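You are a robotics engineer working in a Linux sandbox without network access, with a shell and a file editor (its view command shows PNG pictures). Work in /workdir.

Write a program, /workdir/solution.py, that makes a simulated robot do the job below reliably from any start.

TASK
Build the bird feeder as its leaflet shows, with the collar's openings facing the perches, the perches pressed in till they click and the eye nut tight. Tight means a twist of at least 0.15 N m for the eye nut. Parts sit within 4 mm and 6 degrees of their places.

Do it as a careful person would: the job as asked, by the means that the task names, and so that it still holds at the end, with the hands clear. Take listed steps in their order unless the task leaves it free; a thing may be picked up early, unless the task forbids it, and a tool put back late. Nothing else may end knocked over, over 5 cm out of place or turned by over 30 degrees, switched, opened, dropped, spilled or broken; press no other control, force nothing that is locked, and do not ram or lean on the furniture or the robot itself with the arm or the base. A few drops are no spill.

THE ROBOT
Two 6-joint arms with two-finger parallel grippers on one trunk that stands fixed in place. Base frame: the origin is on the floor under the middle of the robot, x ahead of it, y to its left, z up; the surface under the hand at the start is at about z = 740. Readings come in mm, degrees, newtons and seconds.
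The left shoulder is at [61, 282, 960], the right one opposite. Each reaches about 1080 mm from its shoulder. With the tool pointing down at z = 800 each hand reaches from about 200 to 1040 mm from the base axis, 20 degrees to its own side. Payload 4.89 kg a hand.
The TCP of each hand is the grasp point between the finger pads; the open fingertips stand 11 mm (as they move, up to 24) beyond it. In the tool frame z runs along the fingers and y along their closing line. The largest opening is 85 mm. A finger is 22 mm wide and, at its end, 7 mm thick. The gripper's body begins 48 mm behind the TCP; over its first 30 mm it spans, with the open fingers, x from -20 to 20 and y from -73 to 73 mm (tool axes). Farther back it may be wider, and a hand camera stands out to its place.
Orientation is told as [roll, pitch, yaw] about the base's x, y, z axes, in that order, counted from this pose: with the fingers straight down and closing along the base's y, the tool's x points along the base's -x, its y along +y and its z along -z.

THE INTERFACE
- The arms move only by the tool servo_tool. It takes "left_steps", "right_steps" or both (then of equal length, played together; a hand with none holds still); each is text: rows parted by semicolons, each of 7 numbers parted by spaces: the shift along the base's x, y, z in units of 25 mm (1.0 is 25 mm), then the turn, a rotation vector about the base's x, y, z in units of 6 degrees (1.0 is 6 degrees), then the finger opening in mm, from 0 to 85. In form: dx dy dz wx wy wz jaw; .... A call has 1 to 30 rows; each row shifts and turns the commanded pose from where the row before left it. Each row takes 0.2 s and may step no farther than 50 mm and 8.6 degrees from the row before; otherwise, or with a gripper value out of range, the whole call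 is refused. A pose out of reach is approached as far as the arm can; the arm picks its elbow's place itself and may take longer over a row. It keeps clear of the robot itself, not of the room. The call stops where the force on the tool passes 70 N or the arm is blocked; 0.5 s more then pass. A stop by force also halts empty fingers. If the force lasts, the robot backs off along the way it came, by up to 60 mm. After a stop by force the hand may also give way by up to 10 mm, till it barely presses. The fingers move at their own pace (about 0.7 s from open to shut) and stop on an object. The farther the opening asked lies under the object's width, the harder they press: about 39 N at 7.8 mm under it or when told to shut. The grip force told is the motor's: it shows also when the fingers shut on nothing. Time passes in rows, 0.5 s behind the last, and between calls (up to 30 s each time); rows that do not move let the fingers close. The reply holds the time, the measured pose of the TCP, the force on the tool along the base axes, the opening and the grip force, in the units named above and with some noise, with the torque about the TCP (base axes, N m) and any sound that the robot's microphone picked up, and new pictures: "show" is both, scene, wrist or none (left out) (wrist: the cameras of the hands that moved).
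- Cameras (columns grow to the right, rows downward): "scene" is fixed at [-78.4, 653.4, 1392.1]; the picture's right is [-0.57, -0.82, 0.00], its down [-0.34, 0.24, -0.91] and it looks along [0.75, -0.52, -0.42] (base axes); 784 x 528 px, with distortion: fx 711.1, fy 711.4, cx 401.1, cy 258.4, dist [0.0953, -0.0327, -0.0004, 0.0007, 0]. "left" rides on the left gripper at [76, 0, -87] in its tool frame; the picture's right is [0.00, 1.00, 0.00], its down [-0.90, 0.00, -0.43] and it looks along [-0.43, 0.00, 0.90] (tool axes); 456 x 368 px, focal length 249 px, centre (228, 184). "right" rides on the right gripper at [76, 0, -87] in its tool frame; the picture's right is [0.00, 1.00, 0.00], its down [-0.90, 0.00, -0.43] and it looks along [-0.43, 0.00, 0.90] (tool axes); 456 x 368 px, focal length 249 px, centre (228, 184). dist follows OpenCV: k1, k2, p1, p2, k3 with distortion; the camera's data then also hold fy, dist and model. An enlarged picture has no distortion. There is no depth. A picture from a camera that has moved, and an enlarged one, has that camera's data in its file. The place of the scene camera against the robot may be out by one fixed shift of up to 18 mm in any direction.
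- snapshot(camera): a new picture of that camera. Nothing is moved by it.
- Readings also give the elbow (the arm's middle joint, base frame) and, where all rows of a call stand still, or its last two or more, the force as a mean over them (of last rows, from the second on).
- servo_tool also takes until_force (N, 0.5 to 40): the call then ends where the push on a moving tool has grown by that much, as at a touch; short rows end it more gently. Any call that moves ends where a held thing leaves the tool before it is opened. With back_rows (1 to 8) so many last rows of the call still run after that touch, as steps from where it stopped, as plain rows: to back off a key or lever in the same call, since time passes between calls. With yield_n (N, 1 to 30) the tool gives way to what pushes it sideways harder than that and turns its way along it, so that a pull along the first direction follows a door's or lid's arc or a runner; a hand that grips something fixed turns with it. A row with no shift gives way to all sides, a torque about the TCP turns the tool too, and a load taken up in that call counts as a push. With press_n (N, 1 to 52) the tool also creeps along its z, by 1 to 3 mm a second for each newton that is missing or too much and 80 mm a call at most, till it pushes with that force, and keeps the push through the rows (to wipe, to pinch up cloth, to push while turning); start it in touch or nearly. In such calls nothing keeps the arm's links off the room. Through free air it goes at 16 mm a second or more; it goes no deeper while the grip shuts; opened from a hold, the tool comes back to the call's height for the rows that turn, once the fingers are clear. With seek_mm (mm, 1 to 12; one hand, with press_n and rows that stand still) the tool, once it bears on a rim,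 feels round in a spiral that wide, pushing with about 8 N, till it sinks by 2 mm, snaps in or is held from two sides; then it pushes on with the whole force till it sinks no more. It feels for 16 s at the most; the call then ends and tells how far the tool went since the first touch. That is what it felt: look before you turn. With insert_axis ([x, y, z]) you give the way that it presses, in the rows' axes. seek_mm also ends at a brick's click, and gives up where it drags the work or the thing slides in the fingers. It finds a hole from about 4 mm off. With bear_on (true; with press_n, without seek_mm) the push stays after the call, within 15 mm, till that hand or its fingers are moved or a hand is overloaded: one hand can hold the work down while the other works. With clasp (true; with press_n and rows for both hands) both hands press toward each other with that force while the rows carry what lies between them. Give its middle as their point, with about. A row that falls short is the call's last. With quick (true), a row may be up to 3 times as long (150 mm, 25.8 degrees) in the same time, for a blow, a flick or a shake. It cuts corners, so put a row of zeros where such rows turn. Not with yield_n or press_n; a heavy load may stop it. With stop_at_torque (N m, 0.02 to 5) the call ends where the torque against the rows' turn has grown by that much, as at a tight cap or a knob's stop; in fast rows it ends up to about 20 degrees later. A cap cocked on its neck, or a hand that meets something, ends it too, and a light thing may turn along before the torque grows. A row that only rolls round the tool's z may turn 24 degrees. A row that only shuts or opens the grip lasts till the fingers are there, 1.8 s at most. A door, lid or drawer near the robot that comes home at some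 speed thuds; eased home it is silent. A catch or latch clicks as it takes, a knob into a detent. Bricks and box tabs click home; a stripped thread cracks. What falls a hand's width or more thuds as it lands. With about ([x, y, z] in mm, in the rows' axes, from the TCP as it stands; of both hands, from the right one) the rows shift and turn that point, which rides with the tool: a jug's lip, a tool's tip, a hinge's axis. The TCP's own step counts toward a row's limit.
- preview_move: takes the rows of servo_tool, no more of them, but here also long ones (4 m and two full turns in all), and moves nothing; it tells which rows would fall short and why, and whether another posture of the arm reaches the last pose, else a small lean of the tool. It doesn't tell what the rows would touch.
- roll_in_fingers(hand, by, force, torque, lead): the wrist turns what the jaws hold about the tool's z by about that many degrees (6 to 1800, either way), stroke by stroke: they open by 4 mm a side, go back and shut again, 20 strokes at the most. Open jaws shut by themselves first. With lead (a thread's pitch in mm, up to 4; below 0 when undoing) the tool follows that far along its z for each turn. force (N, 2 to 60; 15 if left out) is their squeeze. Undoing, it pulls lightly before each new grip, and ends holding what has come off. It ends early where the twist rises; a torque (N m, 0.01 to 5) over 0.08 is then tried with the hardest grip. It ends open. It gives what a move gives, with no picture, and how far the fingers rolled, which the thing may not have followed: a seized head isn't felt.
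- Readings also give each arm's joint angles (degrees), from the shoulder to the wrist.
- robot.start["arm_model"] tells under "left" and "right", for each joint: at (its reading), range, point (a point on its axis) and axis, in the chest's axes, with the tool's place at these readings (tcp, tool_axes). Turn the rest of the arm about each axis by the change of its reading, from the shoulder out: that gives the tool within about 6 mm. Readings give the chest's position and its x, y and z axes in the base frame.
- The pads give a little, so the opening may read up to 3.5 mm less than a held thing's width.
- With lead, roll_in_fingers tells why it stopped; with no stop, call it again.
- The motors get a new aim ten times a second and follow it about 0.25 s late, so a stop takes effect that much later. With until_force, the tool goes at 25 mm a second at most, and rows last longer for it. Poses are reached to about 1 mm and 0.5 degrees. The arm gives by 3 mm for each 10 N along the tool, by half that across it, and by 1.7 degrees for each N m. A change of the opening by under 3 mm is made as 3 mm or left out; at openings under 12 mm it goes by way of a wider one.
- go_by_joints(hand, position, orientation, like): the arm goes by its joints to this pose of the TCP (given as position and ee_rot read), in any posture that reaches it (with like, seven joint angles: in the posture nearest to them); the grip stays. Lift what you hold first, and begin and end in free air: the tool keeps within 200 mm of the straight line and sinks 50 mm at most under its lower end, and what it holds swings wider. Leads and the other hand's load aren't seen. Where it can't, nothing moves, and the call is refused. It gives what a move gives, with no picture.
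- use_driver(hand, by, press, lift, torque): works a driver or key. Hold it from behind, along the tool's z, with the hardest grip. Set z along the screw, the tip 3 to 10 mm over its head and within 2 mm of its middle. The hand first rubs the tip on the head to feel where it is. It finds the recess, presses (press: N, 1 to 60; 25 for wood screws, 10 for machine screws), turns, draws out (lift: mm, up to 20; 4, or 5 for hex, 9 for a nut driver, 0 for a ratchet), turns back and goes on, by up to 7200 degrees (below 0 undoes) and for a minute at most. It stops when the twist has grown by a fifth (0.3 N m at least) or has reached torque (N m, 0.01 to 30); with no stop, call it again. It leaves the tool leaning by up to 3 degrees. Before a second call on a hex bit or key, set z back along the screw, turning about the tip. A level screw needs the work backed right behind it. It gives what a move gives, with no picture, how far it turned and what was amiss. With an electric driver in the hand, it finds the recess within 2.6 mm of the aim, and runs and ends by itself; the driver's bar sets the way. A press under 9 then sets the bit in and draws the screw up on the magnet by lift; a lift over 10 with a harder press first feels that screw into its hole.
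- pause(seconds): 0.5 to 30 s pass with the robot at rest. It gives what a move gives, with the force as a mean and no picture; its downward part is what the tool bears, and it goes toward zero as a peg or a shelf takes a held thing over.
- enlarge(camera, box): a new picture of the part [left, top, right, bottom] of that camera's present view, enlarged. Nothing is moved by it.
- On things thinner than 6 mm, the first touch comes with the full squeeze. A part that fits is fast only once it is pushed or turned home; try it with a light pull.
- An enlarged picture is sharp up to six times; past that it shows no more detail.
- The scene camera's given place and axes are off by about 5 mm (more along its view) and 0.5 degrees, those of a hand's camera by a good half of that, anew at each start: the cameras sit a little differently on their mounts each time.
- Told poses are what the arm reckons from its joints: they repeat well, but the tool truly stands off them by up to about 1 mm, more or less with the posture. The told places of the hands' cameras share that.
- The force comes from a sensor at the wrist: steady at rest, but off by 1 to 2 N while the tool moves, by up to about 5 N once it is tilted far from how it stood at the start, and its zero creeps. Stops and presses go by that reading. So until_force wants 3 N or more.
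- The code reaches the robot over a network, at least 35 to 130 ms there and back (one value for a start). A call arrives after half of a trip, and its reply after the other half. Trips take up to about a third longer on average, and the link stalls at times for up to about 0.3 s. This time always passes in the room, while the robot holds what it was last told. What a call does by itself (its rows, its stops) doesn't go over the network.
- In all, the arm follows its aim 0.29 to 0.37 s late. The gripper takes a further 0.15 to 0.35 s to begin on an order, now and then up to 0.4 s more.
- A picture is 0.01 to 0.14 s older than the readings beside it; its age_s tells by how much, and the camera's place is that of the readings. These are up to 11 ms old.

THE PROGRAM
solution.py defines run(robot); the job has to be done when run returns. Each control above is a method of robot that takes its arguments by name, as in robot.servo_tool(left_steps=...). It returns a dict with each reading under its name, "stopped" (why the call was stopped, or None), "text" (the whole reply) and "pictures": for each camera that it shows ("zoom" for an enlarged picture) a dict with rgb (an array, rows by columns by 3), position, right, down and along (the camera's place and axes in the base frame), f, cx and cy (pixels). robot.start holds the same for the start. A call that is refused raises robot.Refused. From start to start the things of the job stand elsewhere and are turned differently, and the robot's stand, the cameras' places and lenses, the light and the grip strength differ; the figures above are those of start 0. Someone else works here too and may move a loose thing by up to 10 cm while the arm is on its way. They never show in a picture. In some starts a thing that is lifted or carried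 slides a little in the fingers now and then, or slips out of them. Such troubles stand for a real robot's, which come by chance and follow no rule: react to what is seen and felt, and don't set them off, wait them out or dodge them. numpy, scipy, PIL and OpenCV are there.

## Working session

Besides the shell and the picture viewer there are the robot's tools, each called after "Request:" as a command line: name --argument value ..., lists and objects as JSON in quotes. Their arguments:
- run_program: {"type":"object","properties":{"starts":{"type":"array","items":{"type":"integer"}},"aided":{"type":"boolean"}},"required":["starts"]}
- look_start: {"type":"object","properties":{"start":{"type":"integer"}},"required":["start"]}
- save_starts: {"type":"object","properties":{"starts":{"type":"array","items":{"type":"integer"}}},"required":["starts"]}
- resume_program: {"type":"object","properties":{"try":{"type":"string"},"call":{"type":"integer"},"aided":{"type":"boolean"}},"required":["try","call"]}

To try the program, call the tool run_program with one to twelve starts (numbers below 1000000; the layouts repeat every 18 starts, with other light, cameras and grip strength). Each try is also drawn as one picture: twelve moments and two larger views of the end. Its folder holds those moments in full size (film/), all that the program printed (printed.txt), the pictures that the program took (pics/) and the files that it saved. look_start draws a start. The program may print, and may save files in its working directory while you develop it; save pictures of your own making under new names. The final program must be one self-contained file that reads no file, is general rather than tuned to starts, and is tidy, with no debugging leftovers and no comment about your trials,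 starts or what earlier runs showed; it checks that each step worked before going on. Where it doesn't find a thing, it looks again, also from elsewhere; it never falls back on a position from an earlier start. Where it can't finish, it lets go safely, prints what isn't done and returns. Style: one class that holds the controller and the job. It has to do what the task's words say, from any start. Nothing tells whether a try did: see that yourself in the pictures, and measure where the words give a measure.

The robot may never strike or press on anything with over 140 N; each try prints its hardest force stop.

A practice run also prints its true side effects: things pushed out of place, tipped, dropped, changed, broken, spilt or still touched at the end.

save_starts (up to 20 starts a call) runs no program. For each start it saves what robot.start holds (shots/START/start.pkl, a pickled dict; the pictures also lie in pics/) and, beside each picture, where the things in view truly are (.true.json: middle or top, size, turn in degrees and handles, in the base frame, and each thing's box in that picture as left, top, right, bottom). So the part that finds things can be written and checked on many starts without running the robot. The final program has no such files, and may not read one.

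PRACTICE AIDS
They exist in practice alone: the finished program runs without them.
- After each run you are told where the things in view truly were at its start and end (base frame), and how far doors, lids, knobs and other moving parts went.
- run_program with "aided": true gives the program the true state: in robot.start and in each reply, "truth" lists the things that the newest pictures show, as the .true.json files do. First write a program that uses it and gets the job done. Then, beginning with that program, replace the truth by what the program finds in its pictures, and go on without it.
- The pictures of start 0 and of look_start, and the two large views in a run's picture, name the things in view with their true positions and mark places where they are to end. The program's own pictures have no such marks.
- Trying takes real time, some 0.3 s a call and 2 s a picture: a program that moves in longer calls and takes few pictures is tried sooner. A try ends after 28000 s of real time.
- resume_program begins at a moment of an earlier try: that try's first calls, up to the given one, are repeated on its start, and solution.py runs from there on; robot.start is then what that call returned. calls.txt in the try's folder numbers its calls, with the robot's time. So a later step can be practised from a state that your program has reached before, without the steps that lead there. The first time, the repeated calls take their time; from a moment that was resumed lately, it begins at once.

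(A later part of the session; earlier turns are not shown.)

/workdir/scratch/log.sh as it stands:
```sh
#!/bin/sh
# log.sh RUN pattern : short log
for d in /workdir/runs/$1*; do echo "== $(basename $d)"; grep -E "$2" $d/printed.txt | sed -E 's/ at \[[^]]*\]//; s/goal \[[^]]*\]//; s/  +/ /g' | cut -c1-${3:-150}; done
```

View /workdir/scratch/a.png

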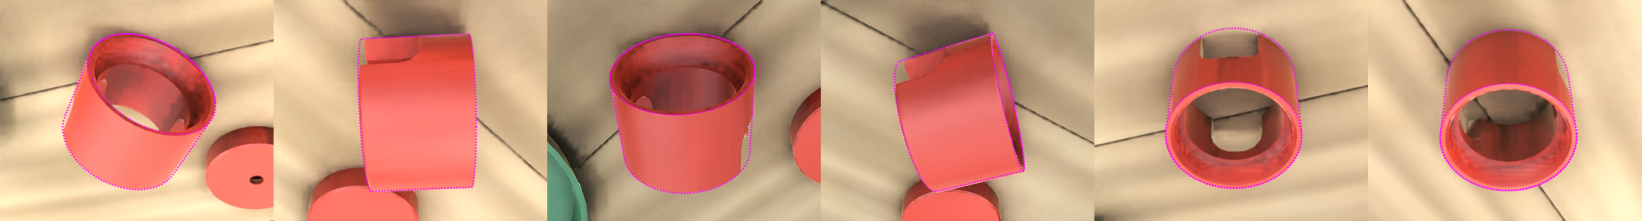

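Request:
run_program --starts '[54,55,56,57,58,59,60,61,62,63,64,65]' --aided true

```text
start 54: the program ran to its end; ended at 1723 s after 825 calls; force stops 0; side effects: none; picture: runs/023_start54/film.png
truly, at the start (base frame, mm): feeder dish middle [833.0, 2.0, 829.0], turned -15.0 degrees; seed cone middle [974.0, -1.0, 754.0], turned 25.0 degrees; port collar middle [871.0, 288.0, 760.0], turned 53.0 degrees; seed tube middle [685.0, -87.0, 790.0], turned 111.0 degrees; tube top middle [916.0, 159.0, 747.0], turned -160.0 degrees; rain roof middle [866.0, -305.0, 758.0], turned 115.0 degrees; perch middle [731.0, 193.0, 764.0], turned -21.0 degrees; perch middle [797.0, 168.0, 764.0], turned -21.0 degrees; eye nut middle [678.0, 36.0, 749.0], turned 61.0 degrees; perch block middle [764.0, 181.0, 748.0], turned -111.0 degrees
truly, at the end (base frame, mm): 
                                                                                                                                                                                                                                                                                                                                                                                                                                                                                                                                                                                                                                                                                                                                                                                                                                                                                                                                                                                                                                                                                                                                                                                                                                                                                                                                                                                                                                                                                                                                          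                                                                                                                                                                                                                                                                                                                                                                                                                                                                                                                                                                                                                                                                                                                                                                                                                                                                                                                                                                                                                                                        .

start 55: the program ran to its end; ended at 2309 s after 1196 calls; force stops 0; side effects: sf nut on the floor; picture: runs/023_start55/film.png
truly, at the start (base frame, mm): feeder dish middle [836.0, -224.0, 829.0], turned -104.0 degrees; seed cone middle [688.0, -207.0, 754.0], turned 86.0 degrees; port collar middle [730.0, -67.0, 760.0], turned 135.0 degrees; seed tube middle [978.0, -291.0, 790.0], turned -159.0 degrees; tube top middle [752.0, 92.0, 747.0], turned -49.0 degrees; rain roof middle [796.0, -480.0, 758.0], turned 153.0 degrees; perch middle [872.0, -28.0, 764.0], turned 14.0 degrees; perch middle [940.0, -10.0, 764.0], turned 14.0 degrees; eye nut middle [664.0, 27.0, 749.0], turned -18.0 degrees
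truly, at the end (base frame, mm): feeder dish middle [838.0, -227.0, 829.0], turned -104.0 degrees; seed cone middle [751.0, -338.0, 753.0], turned -133.0 degrees; port collar middle [838.0, -227.0, 766.0], turned -134.0 degrees; seed tube middle [741.0, -80.0, 790.0], turned -68.0 degrees; tube top middle [751.0, 110.0, 747.0], turned -40.0 degrees; rain roof middle [902.0, -479.0, 758.0], turned 157.0 degrees; perch middle [852.0, -171.0, 768.0], turned 75.0 degrees; perch middle [823.0, -283.0, 768.0], turned -105.0 degrees; perch block middle [905.0, -19.0, 748.0], turned -76.0 degrees
                                                                                                                                                                                                                                                                                                                                                                                                                                                                                                                                                                                                                                                                                                                                                                                                                                                                                                                                                                                                                                                                                                                                                                                                                                                                                                                                                                                                                                                                                                                                                                                                                                                                                                                                                                                                                                                                         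                                                                                                                                                                                                                                                                                                                                                                                                                                                                                                                                                                                                                                                                                                                         .

start 56: the program ran to its end; ended at 1937 s after 1020 calls; force stops 0; side effects: none; picture: runs/023_start56/film.png
truly, at the start (base frame, mm): feeder dish middle [856.0, -78.0, 829.0], turned -50.0 degrees; seed cone middle [798.0, 95.0, 754.0], turned 32.0 degrees; port collar middle [688.0, 24.0, 760.0], turned -164.0 degrees; seed tube middle [1022.0, -116.0, 790.0], turned -91.0 degrees; tube top middle [995.0, 106.0, 747.0], turned -87.0 degrees; rain roof middle [834.0, -386.0, 758.0], turned 74.0 degrees; perch middle [760.0, 221.0, 764.0], turned -37.0 degrees; perch middle [816.0, 180.0, 764.0], turned -37.0 degrees; eye nut middle [714.0, -221.0, 749.0], turned 8.0 degrees; perch block middle [788.0, 200.0, 748.0], turned -127.0 degrees; fountain top middle [775.0, -635.0, 750.0], turned 0.0 degrees
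truly, at the end (base frame, mm): feeder dish middle [850.0, -93.0, 829.0], turned -39.0 degrees; seed cone middle [714.0, -67.0, 753.0], turned 75.0 degrees; port collar middle [768.0, 101.0, 760.0], turned 125.0 degrees; seed tube middle [1055.0, -123.0, 792.0], turned -85.0 degrees; tube top middle [1000.0, 112.0, 747.0], turned -91.0 degrees; rain roof middle [841.0, -379.0, 758.0], turned 66.0 degrees; perch middle [888.0, -92.0, 757.0], turned 143.0 degrees; perch middle [805.0, -57.0, 768.0], turned 140.0 degrees; eye nut middle [761.0, -239.0, 761.0], turned 32.0 degrees; fountain top middle [775.0, -635.0, 750.0], turned 0.0 degrees; perch block middle [788.0, 200.0, 748.0], turned -126.0 degrees
                                                                                                                                                                                                                                                                                                                                                                                                                                                                                                                                                                                                                                                                                                                                                                                                                                                                                                                                                                                                                                                                                                                                                                                                                                                                                                                                                                                                                                                                                                                                                                                                                                                                                                                                                   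                                                                                                                                                                                                                                                                                                                                                                                                                                                                                                                                                                                                                                                                                                                                                                                                                                               .

start 57: the program ran to its end; ended at 1860 s after 953 calls; force stops 0; side effects: sf tube on the floor; picture: runs/023_start57/film.png
truly, at the start (base frame, mm): feeder dish middle [881.0, -103.0, 829.0], turned 121.0 degrees; seed cone middle [825.0, 60.0, 754.0], turned 33.0 degrees; port collar middle [697.0, 136.0, 760.0], turned 61.0 degrees; seed tube middle [723.0, -45.0, 790.0], turned 155.0 degrees; tube top middle [968.0, 101.0, 747.0], turned 4.0 degrees; rain roof middle [764.0, -335.0, 758.0], turned -61.0 degrees; perch middle [799.0, 154.0, 764.0], turned -6.0 degrees; perch middle [868.0, 147.0, 764.0], turned -6.0 degrees; eye nut middle [667.0, -203.0, 748.0], turned -87.0 degrees; fountain top middle [775.0, -635.0, 750.0], turned 0.0 degrees; perch block middle [833.0, 150.0, 748.0], turned -96.0 degrees
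truly, at the end (base frame, mm): feeder dish middle [811.0, -159.0, 829.0], turned 144.0 degrees; seed cone middle [678.0, 36.0, 753.0], turned -86.0 degrees; port collar middle [811.0, -158.0, 766.0], turned -34.0 degrees; seed tube middle [522.0, 81.0, 25.0], turned 81.0 degrees; tube top middle [981.0, 180.0, 747.0], turned 2.0 degrees; rain roof middle [760.0, -350.0, 758.0], turned -67.0 degrees; perch middle [912.0, 98.0, 747.0], turned 65.0 degrees; perch middle [763.0, -125.0, 768.0], turned 146.0 degrees; eye nut middle [710.0, -250.0, 761.0], turned 173.0 degrees; fountain top middle [775.0, -635.0, 750.0], turned 0.0 degrees; perch block middle [834.0, 150.0, 748.0], turned -96.0 degrees
                                                                                                                                                                                                                                                                                                                                                                                                                                                                                                                                                                                                                                                                                                                                                                                                                                                                                                                                                                                                                                                                                                                                                                                                                                                                                                                                                                                                                                                                                                                                                                                                                                                                                                                                                         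                                                                                                                                                                                                                                                                                                                                                                                                                                                                                                                                                                                                                                                                                                                                                                                                                                         .

start 58: the program ran to its end; ended at 2732 s after 1370 calls; force stops 0; side effects: none; picture: runs/023_start58/film.png
truly, at the start (base frame, mm): feeder dish middle [882.0, -114.0, 829.0], turned 22.0 degrees; seed cone middle [778.0, 136.0, 754.0], turned -111.0 degrees; port collar middle [697.0, 26.0, 760.0], turned -103.0 degrees; seed tube middle [949.0, -299.0, 790.0], turned 164.0 degrees; tube top middle [692.0, 161.0, 747.0], turned 22.0 degrees; rain roof middle [780.0, -494.0, 758.0], turned 12.0 degrees; perch middle [795.0, 48.0, 764.0], turned 5.0 degrees; perch middle [865.0, 54.0, 764.0], turned 5.0 degrees; eye nut middle [768.0, -283.0, 749.0], turned -37.0 degrees; perch block middle [830.0, 51.0, 748.0], turned -85.0 degrees
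truly, at the end (base frame, mm): feeder dish middle [859.0, -120.0, 829.0], turned 22.0 degrees; seed cone middle [752.0, -91.0, 753.0], turned 48.0 degrees; port collar middle [859.0, -120.0, 766.0], turned -158.0 degrees; seed tube middle [739.0, 61.0, 777.0], turned 86.0 degrees; tube top middle [692.0, 161.0, 747.0], turned 22.0 degrees; rain roof middle [780.0, -494.0, 758.0], turned 12.0 degrees; perch middle [805.0, -142.0, 768.0], turned 21.0 degrees; perch middle [913.0, -98.0, 768.0], turned 22.0 degrees; eye nut middle [768.0, -283.0, 749.0], turned -37.0 degrees; perch block middle [820.0, 54.0, 748.0], turned -85.0 degrees; leaflet middle [1190.0, -224.0, 873.0], turned -94.0 degrees
                                                                                                                                                                                                                                                                                                                                                                                                                                                                                                                                                                                                                                                                                                                                                                                                                                                                                                                                                                                                                                                                                                                                                                                                                                                                                                                                                                                                                                                                                                                                                                                                                                                                                                                                                           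                                                                                                                                                                                                                                                                                                                                                                                                                                                                                                                                                                                                                                                                                                                                                                                                                                       .

start 59: the program ran to its end; ended at 1569 s after 836 calls; force stops 0; side effects: none; picture: runs/023_start59/film.png
truly, at the start (base frame, mm): feeder dish middle [855.0, -90.0, 829.0], turned -90.0 degrees; seed cone middle [697.0, 37.0, 754.0], turned -18.0 degrees; port collar middle [884.0, 96.0, 760.0], turned 22.0 degrees; seed tube middle [989.0, -202.0, 790.0], turned -135.0 degrees; tube top middle [979.0, 88.0, 747.0], turned -77.0 degrees; rain roof middle [887.0, -343.0, 758.0], turned 43.0 degrees; perch middle [857.0, 195.0, 764.0], turned 8.0 degrees; perch middle [926.0, 204.0, 764.0], turned 8.0 degrees; eye nut middle [769.0, -251.0, 749.0], turned 15.0 degrees; perch block middle [891.0, 199.0, 748.0], turned -82.0 degrees
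truly, at the end (base frame, mm): feeder dish middle [854.0, -91.0, 829.0], turned -91.0 degrees; seed cone middle [748.0, 75.0, 753.0], turned 19.0 degrees; port collar middle [854.0, -91.0, 766.0], turned 89.0 degrees; seed tube middle [1020.0, -63.0, 765.0], turned -75.0 degrees; tube top middle [980.0, 100.0, 747.0], turned -76.0 degrees; rain roof middle [891.0, -339.0, 758.0], turned 38.0 degrees; perch middle [854.0, -149.0, 768.0], turned -90.0 degrees; perch middle [855.0, -33.0, 768.0], turned 89.0 degrees; eye nut middle [761.0, -239.0, 761.0], turned 7.0 degrees
                                                                                                                                                                                                                                                                                                                                                                                                                                                                                                                                                                                                                                                                                                                                                                                                                                                                                                                                                                                                                                                                                                                                                                                                                                                                                                                                                                                                                                                                                                                                                                                                                                                                                                                                                                                                                                                                                         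                                                                                                                                                                                                                                                                                                                                                                                                                                                                                                                                                                                                                                                                                                         .

start 60: the program ran to its end; ended at 2080 s after 1043 calls; force stops 0; side effects: none; picture: runs/023_start60/film.png
truly, at the start (base frame, mm): feeder dish middle [890.0, -116.0, 829.0], turned -102.0 degrees; seed cone middle [753.0, -166.0, 754.0], turned 139.0 degrees; port collar middle [721.0, -48.0, 760.0], turned -110.0 degrees; seed tube middle [874.0, -269.0, 790.0], turned -96.0 degrees; tube top middle [650.0, 52.0, 747.0], turned -56.0 degrees; rain roof middle [740.0, -367.0, 758.0], turned -101.0 degrees; perch middle [727.0, 151.0, 764.0], turned 16.0 degrees; perch middle [794.0, 171.0, 764.0], turned 16.0 degrees; eye nut middle [737.0, 66.0, 749.0], turned 108.0 degrees; perch block middle [760.0, 161.0, 748.0], turned -74.0 degrees
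truly, at the end (base frame, mm): 
                                                                                                                                                                                                                                                                                                                                                                                                                                                                                                                                                                                                                                                                                                                                                                                                                                                                                                                                                                                                                                                                                                                                                                                                                                                                                                                                                                                                                                                                                                                                                                                                                                                                                                                                                                                                                                                                                                                                                                                                                                                                                                                                                                                                                                                                                                                                                                                                                                                           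                                                                                                                                       .

start 61: the program ran to its end; ended at 2242 s after 1060 calls; force stops 0; side effects: none; picture: runs/023_start61/film.png
truly, at the start (base frame, mm): feeder dish middle [916.0, -180.0, 829.0], turned 163.0 degrees; seed cone middle [692.0, -47.0, 754.0], turned 120.0 degrees; port collar middle [1006.0, 104.0, 760.0], turned 155.0 degrees; seed tube middle [754.0, -145.0, 790.0], turned 5.0 degrees; tube top middle [698.0, 101.0, 747.0], turned -105.0 degrees; rain roof middle [785.0, -375.0, 758.0], turned 60.0 degrees; perch middle [793.0, 22.0, 764.0], turned 33.0 degrees; perch middle [852.0, 59.0, 764.0], turned 33.0 degrees; eye nut middle [928.0, -349.0, 749.0], turned -14.0 degrees; perch block middle [822.0, 41.0, 748.0], turned -57.0 degrees
truly, at the end (base frame, mm): feeder dish middle [881.0, -172.0, 829.0], turned 162.0 degrees; seed cone middle [868.0, -120.0, 759.0], turned -21.0 degrees; port collar middle [880.0, -172.0, 766.0], turned -18.0 degrees; seed tube middle [741.0, -80.0, 790.0], turned 68.0 degrees; tube top middle [679.0, 0.0, 747.0], turned -170.0 degrees; rain roof middle [779.0, -380.0, 758.0], turned 67.0 degrees; perch middle [825.0, -154.0, 768.0], turned -18.0 degrees; perch middle [936.0, -189.0, 768.0], turned 164.0 degrees; eye nut middle [750.0, -250.0, 761.0], turned 12.0 degrees; perch block middle [823.0, 41.0, 748.0], turned -57.0 degrees; leaflet middle [1161.0, -178.0, 873.0], turned -100.0 degrees
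                                                                                                                                                                                                                                                                                                                                                                                                                                                                                                                                                                                                                                                                                                                                                                                                                                                                                                                                                                                                                                                                                                                                                                                                                                                                                                                                                                                                                                                                                                                                                                                                                                                                                                                                                                                                                                                                                                                                                                                                                                                                                                                                                                                                                                                                                                                                                                                                                                                                                                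                                                                                                  .

start 62: the program ran to its end; ended at 2587 s after 1222 calls; force stops 0; side effects: sf perch1 on the floor; picture: runs/023_start62/film.png
truly, at the start (base frame, mm): feeder dish middle [832.0, -51.0, 829.0], turned -77.0 degrees; seed cone middle [908.0, 111.0, 754.0], turned 141.0 degrees; port collar middle [876.0, -207.0, 760.0], turned -17.0 degrees; seed tube middle [968.0, -255.0, 790.0], turned 66.0 degrees; tube top middle [678.0, -117.0, 747.0], turned -46.0 degrees; rain roof middle [774.0, -330.0, 758.0], turned -100.0 degrees; perch middle [769.0, 203.0, 764.0], turned 34.0 degrees; perch middle [827.0, 242.0, 764.0], turned 34.0 degrees; eye nut middle [994.0, -71.0, 749.0], turned -68.0 degrees; perch block middle [798.0, 222.0, 748.0], turned -56.0 degrees; fountain top middle [775.0, -585.0, 750.0], turned 0.0 degrees
truly, at the end (base frame, mm): feeder dish middle [808.0, -20.0, 829.0], turned -77.0 degrees; seed cone middle [807.0, -19.0, 760.0], turned 139.0 degrees; port collar middle [807.0, -20.0, 766.0], turned 101.0 degrees; seed tube middle [722.0, -214.0, 764.0], turned 82.0 degrees; tube top middle [679.0, -110.0, 747.0], turned -42.0 degrees; rain roof middle [759.0, -360.0, 758.0], turned -158.0 degrees; perch middle [682.0, 87.0, 747.0], turned -87.0 degrees; perch middle [561.0, -312.0, 7.0], turned 138.0 degrees; eye nut middle [760.0, 120.0, 761.0], turned 54.0 degrees; perch block middle [799.0, 222.0, 748.0], turned -56.0 degrees; leaflet middle [1180.0, 8.0, 873.0], turned -84.0 degrees
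                                                                                                                                                                                                                                                                                                                                                                                                                                                                                                                                                                                                                                                                                                                                                                                                                                                                                                                                                                                                                                                                                                                                                                                                                                                                                                                                                                                                                                                                                                                                                                                                                                                                                                                                                                                                                                                                                                                                                                                                                                                                                                                                                                                                                                                                                                                                                                                                                                                                                                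                                                                                                  .

start 63: the program ran to its end; ended at 2796 s after 1406 calls; force stops 0; side effects: none; picture: runs/023_start63/film.png
truly, at the start (base frame, mm): feeder dish middle [907.0, -77.0, 829.0], turned -89.0 degrees; seed cone middle [787.0, 319.0, 754.0], turned -29.0 degrees; port collar middle [891.0, 78.0, 760.0], turned -42.0 degrees; seed tube middle [928.0, -249.0, 790.0], turned 24.0 degrees; tube top middle [729.0, -52.0, 747.0], turned -69.0 degrees; rain roof middle [749.0, -275.0, 758.0], turned -9.0 degrees; perch middle [712.0, 168.0, 764.0], turned 3.0 degrees; perch middle [782.0, 172.0, 764.0], turned 3.0 degrees; eye nut middle [801.0, 79.0, 749.0], turned -15.0 degrees; perch block middle [747.0, 170.0, 748.0], turned -87.0 degrees
truly, at the end (base frame, mm): feeder dish middle [900.0, -249.0, 829.0], turned -85.0 degrees; seed cone middle [899.0, -249.0, 760.0], turned -102.0 degrees; port collar middle [900.0, -248.0, 766.0], turned 98.0 degrees; seed tube middle [726.0, -137.0, 765.0], turned -115.0 degrees; tube top middle [849.0, -100.0, 747.0], turned -74.0 degrees; rain roof middle [717.0, -280.0, 758.0], turned -22.0 degrees; perch middle [895.0, -192.0, 768.0], turned -83.0 degrees; perch middle [887.0, -284.0, 763.0], turned 78.0 degrees; eye nut middle [770.0, -60.0, 761.0], turned -1.0 degrees; perch block middle [747.0, 171.0, 748.0], turned -86.0 degrees; leaflet middle [1115.0, -114.0, 873.0], turned -89.0 degrees
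                                                                                                                                                                                                                                                                                                                                                                                                                                                                                                                                                                                                                                                                                                                                                                                                                                                                                                                                                                                                                                                                                                                                                                                                                                                                                                                                                                                                                                                                                                                                                                                                                                                                                                                                                                                                                                                                                                                                                                                                                                                                                                                                                                                                                                                                                                                                                                                                                                                                                                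                                                                                                  .

start 64: the program ran to its end; ended at 2169 s after 1077 calls; force stops 0; side effects: none; picture: runs/023_start64/film.png
truly, at the start (base frame, mm): feeder dish middle [825.0, -85.0, 829.0], turned 2.0 degrees; seed cone middle [818.0, 37.0, 754.0], turned 92.0 degrees; port collar middle [730.0, -223.0, 760.0], turned -97.0 degrees; seed tube middle [968.0, -251.0, 790.0], turned -159.0 degrees; tube top middle [942.0, 56.0, 747.0], turned -176.0 degrees; rain roof middle [780.0, -372.0, 758.0], turned 90.0 degrees; perch middle [745.0, 172.0, 764.0], turned 15.0 degrees; perch middle [813.0, 190.0, 764.0], turned 15.0 degrees; eye nut middle [659.0, 0.0, 749.0], turned -36.0 degrees; perch block middle [779.0, 181.0, 748.0], turned -75.0 degrees
truly, at the end (base frame, mm): feeder dish middle [825.0, -85.0, 829.0], turned 2.0 degrees; seed cone middle [851.0, 114.0, 753.0], turned -17.0 degrees; port collar middle [825.0, -84.0, 766.0], turned -178.0 degrees; seed tube middle [768.0, -197.0, 790.0], turned 10.0 degrees; tube top middle [950.0, 60.0, 747.0], turned 178.0 degrees; rain roof middle [780.0, -381.0, 758.0], turned 89.0 degrees; perch middle [883.0, -83.0, 768.0], turned 2.0 degrees; perch middle [767.0, -86.0, 768.0], turned 1.0 degrees; eye nut middle [700.0, 0.0, 761.0], turned -153.0 degrees; perch block middle [779.0, 181.0, 748.0], turned -75.0 degrees
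                                                                                                                                                                                                                                                                                                                                                                                                                                                                                                                                                                                                                                                                                                                                                                                                                                                                                                                                                                                                                                                                                                                                                                                                                                                                                                                                                                                                                                                                                                                                                                                                                                                                                                                                                                                                                                                                                                                                                                                                                                                                                                                                                                                                                                                                                                                                                                                                                                                                                                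                                                                                                  .

start 65: the program ran to its end; ended at 1290 s after 713 calls; force stops 0; side effects: none; picture: runs/023_start65/film.png
truly, at the start (base frame, mm): feeder dish middle [880.0, -108.0, 829.0], turned -4.0 degrees; seed cone middle [771.0, 254.0, 754.0], turned -105.0 degrees; port collar middle [733.0, -80.0, 760.0], turned -33.0 degrees; seed tube middle [1040.0, -272.0, 790.0], turned -109.0 degrees; tube top middle [698.0, 157.0, 747.0], turned 171.0 degrees; rain roof middle [805.0, -385.0, 758.0], turned -122.0 degrees; perch middle [848.0, 73.0, 764.0], turned 15.0 degrees; perch middle [915.0, 91.0, 764.0], turned 15.0 degrees; eye nut middle [720.0, 31.0, 749.0], turned -93.0 degrees; perch block middle [881.0, 82.0, 748.0], turned -75.0 degrees
truly, at the end (base frame, mm): 
                                                                                                                                                                                                                                                                                                                                                                                                                                                                                                                                                                                                                                                                                                                                                                                                                                                                                                                                                                                                                                                                                                                                                                                                                                                                                                                                                                                                                                                                                                                             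                                                                                                                                                                                                                                                                                                                                                                                                                                                                                                                                                                                                                                                                                                                                                                                                                                                                                                                                                                                                                                                                     .
```

```bash
cd /workdir; ls; cd scratch; ls; ./log.sh 023 'RESULT|BUG' 200 | head -120
```

```text
build.sh
dev
main.py
pics
runs
scratch
shots
solution.py
src
start0
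P.pkl
a.png
b.png
drops.py
e1.py
e2.py
e3.py
e4.py
e5.py
e6.py
e7.py
ed.py
grid.py
log.sh
m1.py
m2.py
m3.py
meas.py
off.py
plan.txt
sheet.py
sheet0.png
sheet1.png
sheet2.png
show.py
src_018
src_021
src_022
stats.py
t_any.py
t_cal.py
t_cal2.py
t_cal3.py
t_cal4.py
t_cal5.py
t_detect.py
t_dish.py
t_drop.py
t_eff.py
t_hand.py
t_l2.py
t_lie.py
t_load.py
t_perch.py
t_plan.py
t_room.py
t_tr.py
t_tube.py
t_tube2.py
t_tube3.py
tile.py
tp.py
== 023_start54
RESULT cone OK [([946.0, -41.0, 754.0], 0, 142)] pics 24-39 93s
RESULT collar OK [([863.0, 318.0, 769.0], 88, 366)] pics 39-65 165s
RESULT perch 1 OK [([801.0, 170.0, 766.0], 18, 220)] pics 65-96 203s
RESULT perch 2 OK [([675.0, 88.0, 747.0], 90, 210)] pics 96-129 235s
RESULT tube FAILED [([704.0, -20.0, 765.0], 90, 133)] pics 129-203 595s
RESULT top OK [([889.0, 88.0, 747.0], 180, 146)] pics 203-216 94s
RESULT roof OK None pics 216-228 70s
RESULT nut OK None pics 228-251 152s
== 023_start55
RESULT cone FAILED [([753.0, -338.0, 753.0], 112, 139)] pics 19-60 208s
RESULT collar FAILED [([788.0, -130.0, 760.0], 180, 106)] pics 60-109 201s
RESULT perch 1 OK [([872.0, -28.0, 764.0], 0, 202), ([940.0, -10.0, 764.0], 0, 240)] pics 109-129 141s
RESULT perch 2 OK [([826.0, -83.0, 747.0], 90, 143)] pics 129-168 252s
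RESULT tube FAILED [([978.0, -212.0, 765.0], 90, 142)] pics 168-313 1000s
RESULT top OK [([751.0, 110.0, 747.0], 0, 349)] pics 313-326 71s
RESULT roof OK [([795.0, -481.0, 758.0], 0, 255)] pics 326-338 64s
RESULT nut FAILED [([1237.0, -500.0, 21.0], 0, 483)] pics 338-400 291s
== 023_start56
RESULT cone FAILED [([789.0, 8.0, 753.0], 112, 116)] pics 24-80 308s
RESULT collar FAILED undropped pics 80-122 181s
RESULT perch 1 OK [([816.0, 110.0, 747.0], 90, 203)] pics 122-188 387s
RESULT perch 2 FAILED [([850.0, 132.0, 747.0], 90, 221)] pics 188-244 355s
RESULT tube FAILED [([1054.0, -124.0, 792.0], 47, 206)] pics 244-299 293s
RESULT top OK [([996.0, 110.0, 747.0], 0, 250)] pics 299-312 91s
RESULT roof OK [([836.0, -384.0, 758.0], 0, 290)] pics 312-324 68s
RESULT nut OK [([728.0, -154.0, 749.0], 109, 135)] pics 324-349 150s
== 023_start57
RESULT cone FAILED undropped pics 24-78 381s
RESULT collar OK [([800.0, 35.0, 760.0], 0, 194)] pics 78-126 243s
RESULT perch 1 OK [([919.0, 94.0, 750.0], 69, 275)] pics 126-158 185s
RESULT perch 2 FAILED undropped pics 158-193 265s
RESULT tube FAILED [([522.0, 81.0, 25.0], 90, 374)] pics 193-275 417s
RESULT top OK [([978.0, 124.0, 747.0], 0, 328)] pics 275-288 85s
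RESULT roof OK [([765.0, -332.0, 758.0], 0, 179)] pics 288-300 65s
RESULT nut OK [([722.0, -253.0, 761.0], 0, 128)] pics 300-318 103s
== 023_start58
RESULT cone FAILED [([906.0, 115.0, 753.0], 112, 238)] pics 24-87 431s
RESULT collar OK [([709.0, 2.0, 760.0], 0, 193)] pics 87-112 122s
RESULT perch 1 OK [([703.0, -46.0, 747.0], 90, 173)] pics 112-144 222s
RESULT perch 2 OK [([852.0, 52.0, 763.0], 90, 171)] pics 144-284 926s
== 023_start59
RESULT cone FAILED [([696.0, -3.0, 753.0], 112, 180)] pics 19-103 521s
RESULT collar OK [([825.0, 65.0, 760.0], 0, 158)] pics 103-130 140s
RESULT perch 1 OK [([804.0, 110.0, 747.0], 90, 207)] pics 130-156 192s
RESULT perch 2 OK [([886.0, 158.0, 747.0], 90, 251)] pics 156-182 189s
RESULT tube FAILED [([1020.0, -63.0, 765.0], 90, 167)] pics 182-216 199s
RESULT top OK [([980.0, 96.0, 747.0], 0, 226)] pics 216-229 82s
RESULT roof OK [([887.0, -336.0, 758.0], 0, 247)] pics 229-241 68s
RESULT nut OK [([760.0, -234.0, 761.0], 0, 170)] pics 241-259 100s
== 023_start60
RESULT cone FAILED [([765.0, -180.0, 753.0], 112, 112)] pics 24-80 322s
RESULT collar OK [([719.0, -14.0, 760.0], 0, 196)] pics 80-102 90s
RESULT perch 1 OK [([826.0, 137.0, 747.0], 90, 279)] pics 102-135 234s
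RESULT perch 2 OK [([709.0, 146.0, 763.0], 90, 327)] pics 135-168 224s
RESULT tube FAILED [([1065.0, -293.0, 764.0], 90, 248)] pics 168-279 818s
RESULT top OK None pics 279-297 95s
RESULT roof OK None pics 297-309 63s
RESULT nut OK None pics 309-327 117s
== 023_start61
RESULT cone FAILED [([867.0, -119.0, 759.0], 112, 54)] pics 24-63 225s
RESULT collar OK [([937.0, 116.0, 768.0], 88, 292)] pics 63-92 170s
RESULT perch 1 OK [([948.0, 49.0, 747.0], 90, 230)] pics 92-118 201s
RESULT perch 2 OK [([793.0, 21.0, 764.0], 0, 212), ([936.0, -189.0, 768.0], 0, 57)] pics 118-137 120s
RESULT tube FAILED [([755.0, -149.0, 790.0], 0, 128)] pics 137-290 1145s
RESULT top OK [([722.0, -30.0, 747.0], 180, 213)] pics 290-308 101s
RESULT roof OK [([784.0, -376.0, 758.0], 0, 225)] pics 308-320 62s
RESULT nut OK [([749.0, -247.0, 761.0], 0, 151)] pics 320-338 104s
== 023_start62
RESULT cone OK [([911.0, 100.0, 754.0], 0, 169)] pics 19-34 101s
RESULT collar OK [([842.0, -177.0, 760.0], 0, 125)] pics 34-53 124s
RESULT perch 1 FAILED [([789.0, 222.0, 763.0], 90, 274)] pics 53-106 391s
RESULT perch 2 FAILED [([682.0, 87.0, 747.0], 90, 164), ([561.0, -312.0, 7.0], 90, 383)] pics 106-181 467s
RESULT tube FAILED [([1025.0, -150.0, 765.0], 90, 253)] pics 181-337 1098s
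RESULT top OK [([676.0, -116.0, 747.0], 0, 163)] pics 337-350 88s
RESULT roof OK [([787.0, -276.0, 781.0], 24, 257)] pics 350-375 134s
RESULT nut OK [([757.0, 122.0, 761.0], 0, 150)] pics 375-393 107s
== 023_start63
RESULT cone OK [([747.0, 97.0, 753.0], 112, 244)] pics 22-105 489s
RESULT collar OK [([962.0, 72.0, 768.0], 79, 215)] pics 105-152 380s
RESULT perch 1 OK [([655.0, 232.0, 747.0], 90, 404)] pics 152-179 184s
RESULT perch 2 FAILED [([859.0, -60.0, 768.0], 0, 56), ([782.0, 173.0, 764.0], 0, 300)] pics 179-221 246s
RESULT tube FAILED [([827.0, -268.0, 765.0], 90, 154)] pics 221-350 854s
RESULT top OK [([805.0, -125.0, 747.0], 180, 156)] pics 350-376 177s
RESULT roof OK [([752.0, -273.0, 758.0], 0, 158)] pics 376-396 101s
RESULT nut OK [([793.0, -83.0, 761.0], 0, 197)] pics 396-438 251s
== 023_start64
RESULT cone FAILED [([849.0, 115.0, 753.0], 112, 200)] pics 19-63 303s
RESULT collar OK [([753.0, -200.0, 760.0], 0, 136)] pics 63-90 123s
RESULT perch 1 OK [([743.0, 171.0, 765.0], 10, 267), ([761.0, 171.0, 771.0], 137, 262)] pics 90-122 226s
RESULT perch 2 OK [([745.0, 172.0, 764.0], 0, 268), ([767.0, -86.0, 768.0], 0, 57)] pics 122-144 125s
RESULT tube FAILED [([938.0, -436.0, 765.0], 90, 370)] pics 144-292 972s
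RESULT top OK [([941.0, 58.0, 747.0], 0, 183)] pics 292-305 83s
RESULT roof OK [([785.0, -378.0, 758.0], 0, 296)] pics 305-317 68s
RESULT nut OK [([689.0, 50.0, 753.0], 85, 190)] pics 317-347 184s
== 023_start65
RESULT cone OK [([799.0, 151.0, 754.0], 0, 276)] pics 24-44 93s
RESULT collar FAILED [([805.0, 11.0, 760.0], 180, 140)] pics 44-80 140s
RESULT perch 1 OK None pics 80-108 177s
RESULT perch 2 OK None pics 108-141 233s
RESULT tube FAILED None pics 141-175 160s
RESULT top OK None pics 175-193 109s
RESULT roof OK None pics 193-205 63s
RESULT nut OK None pics 205-237 202s
```

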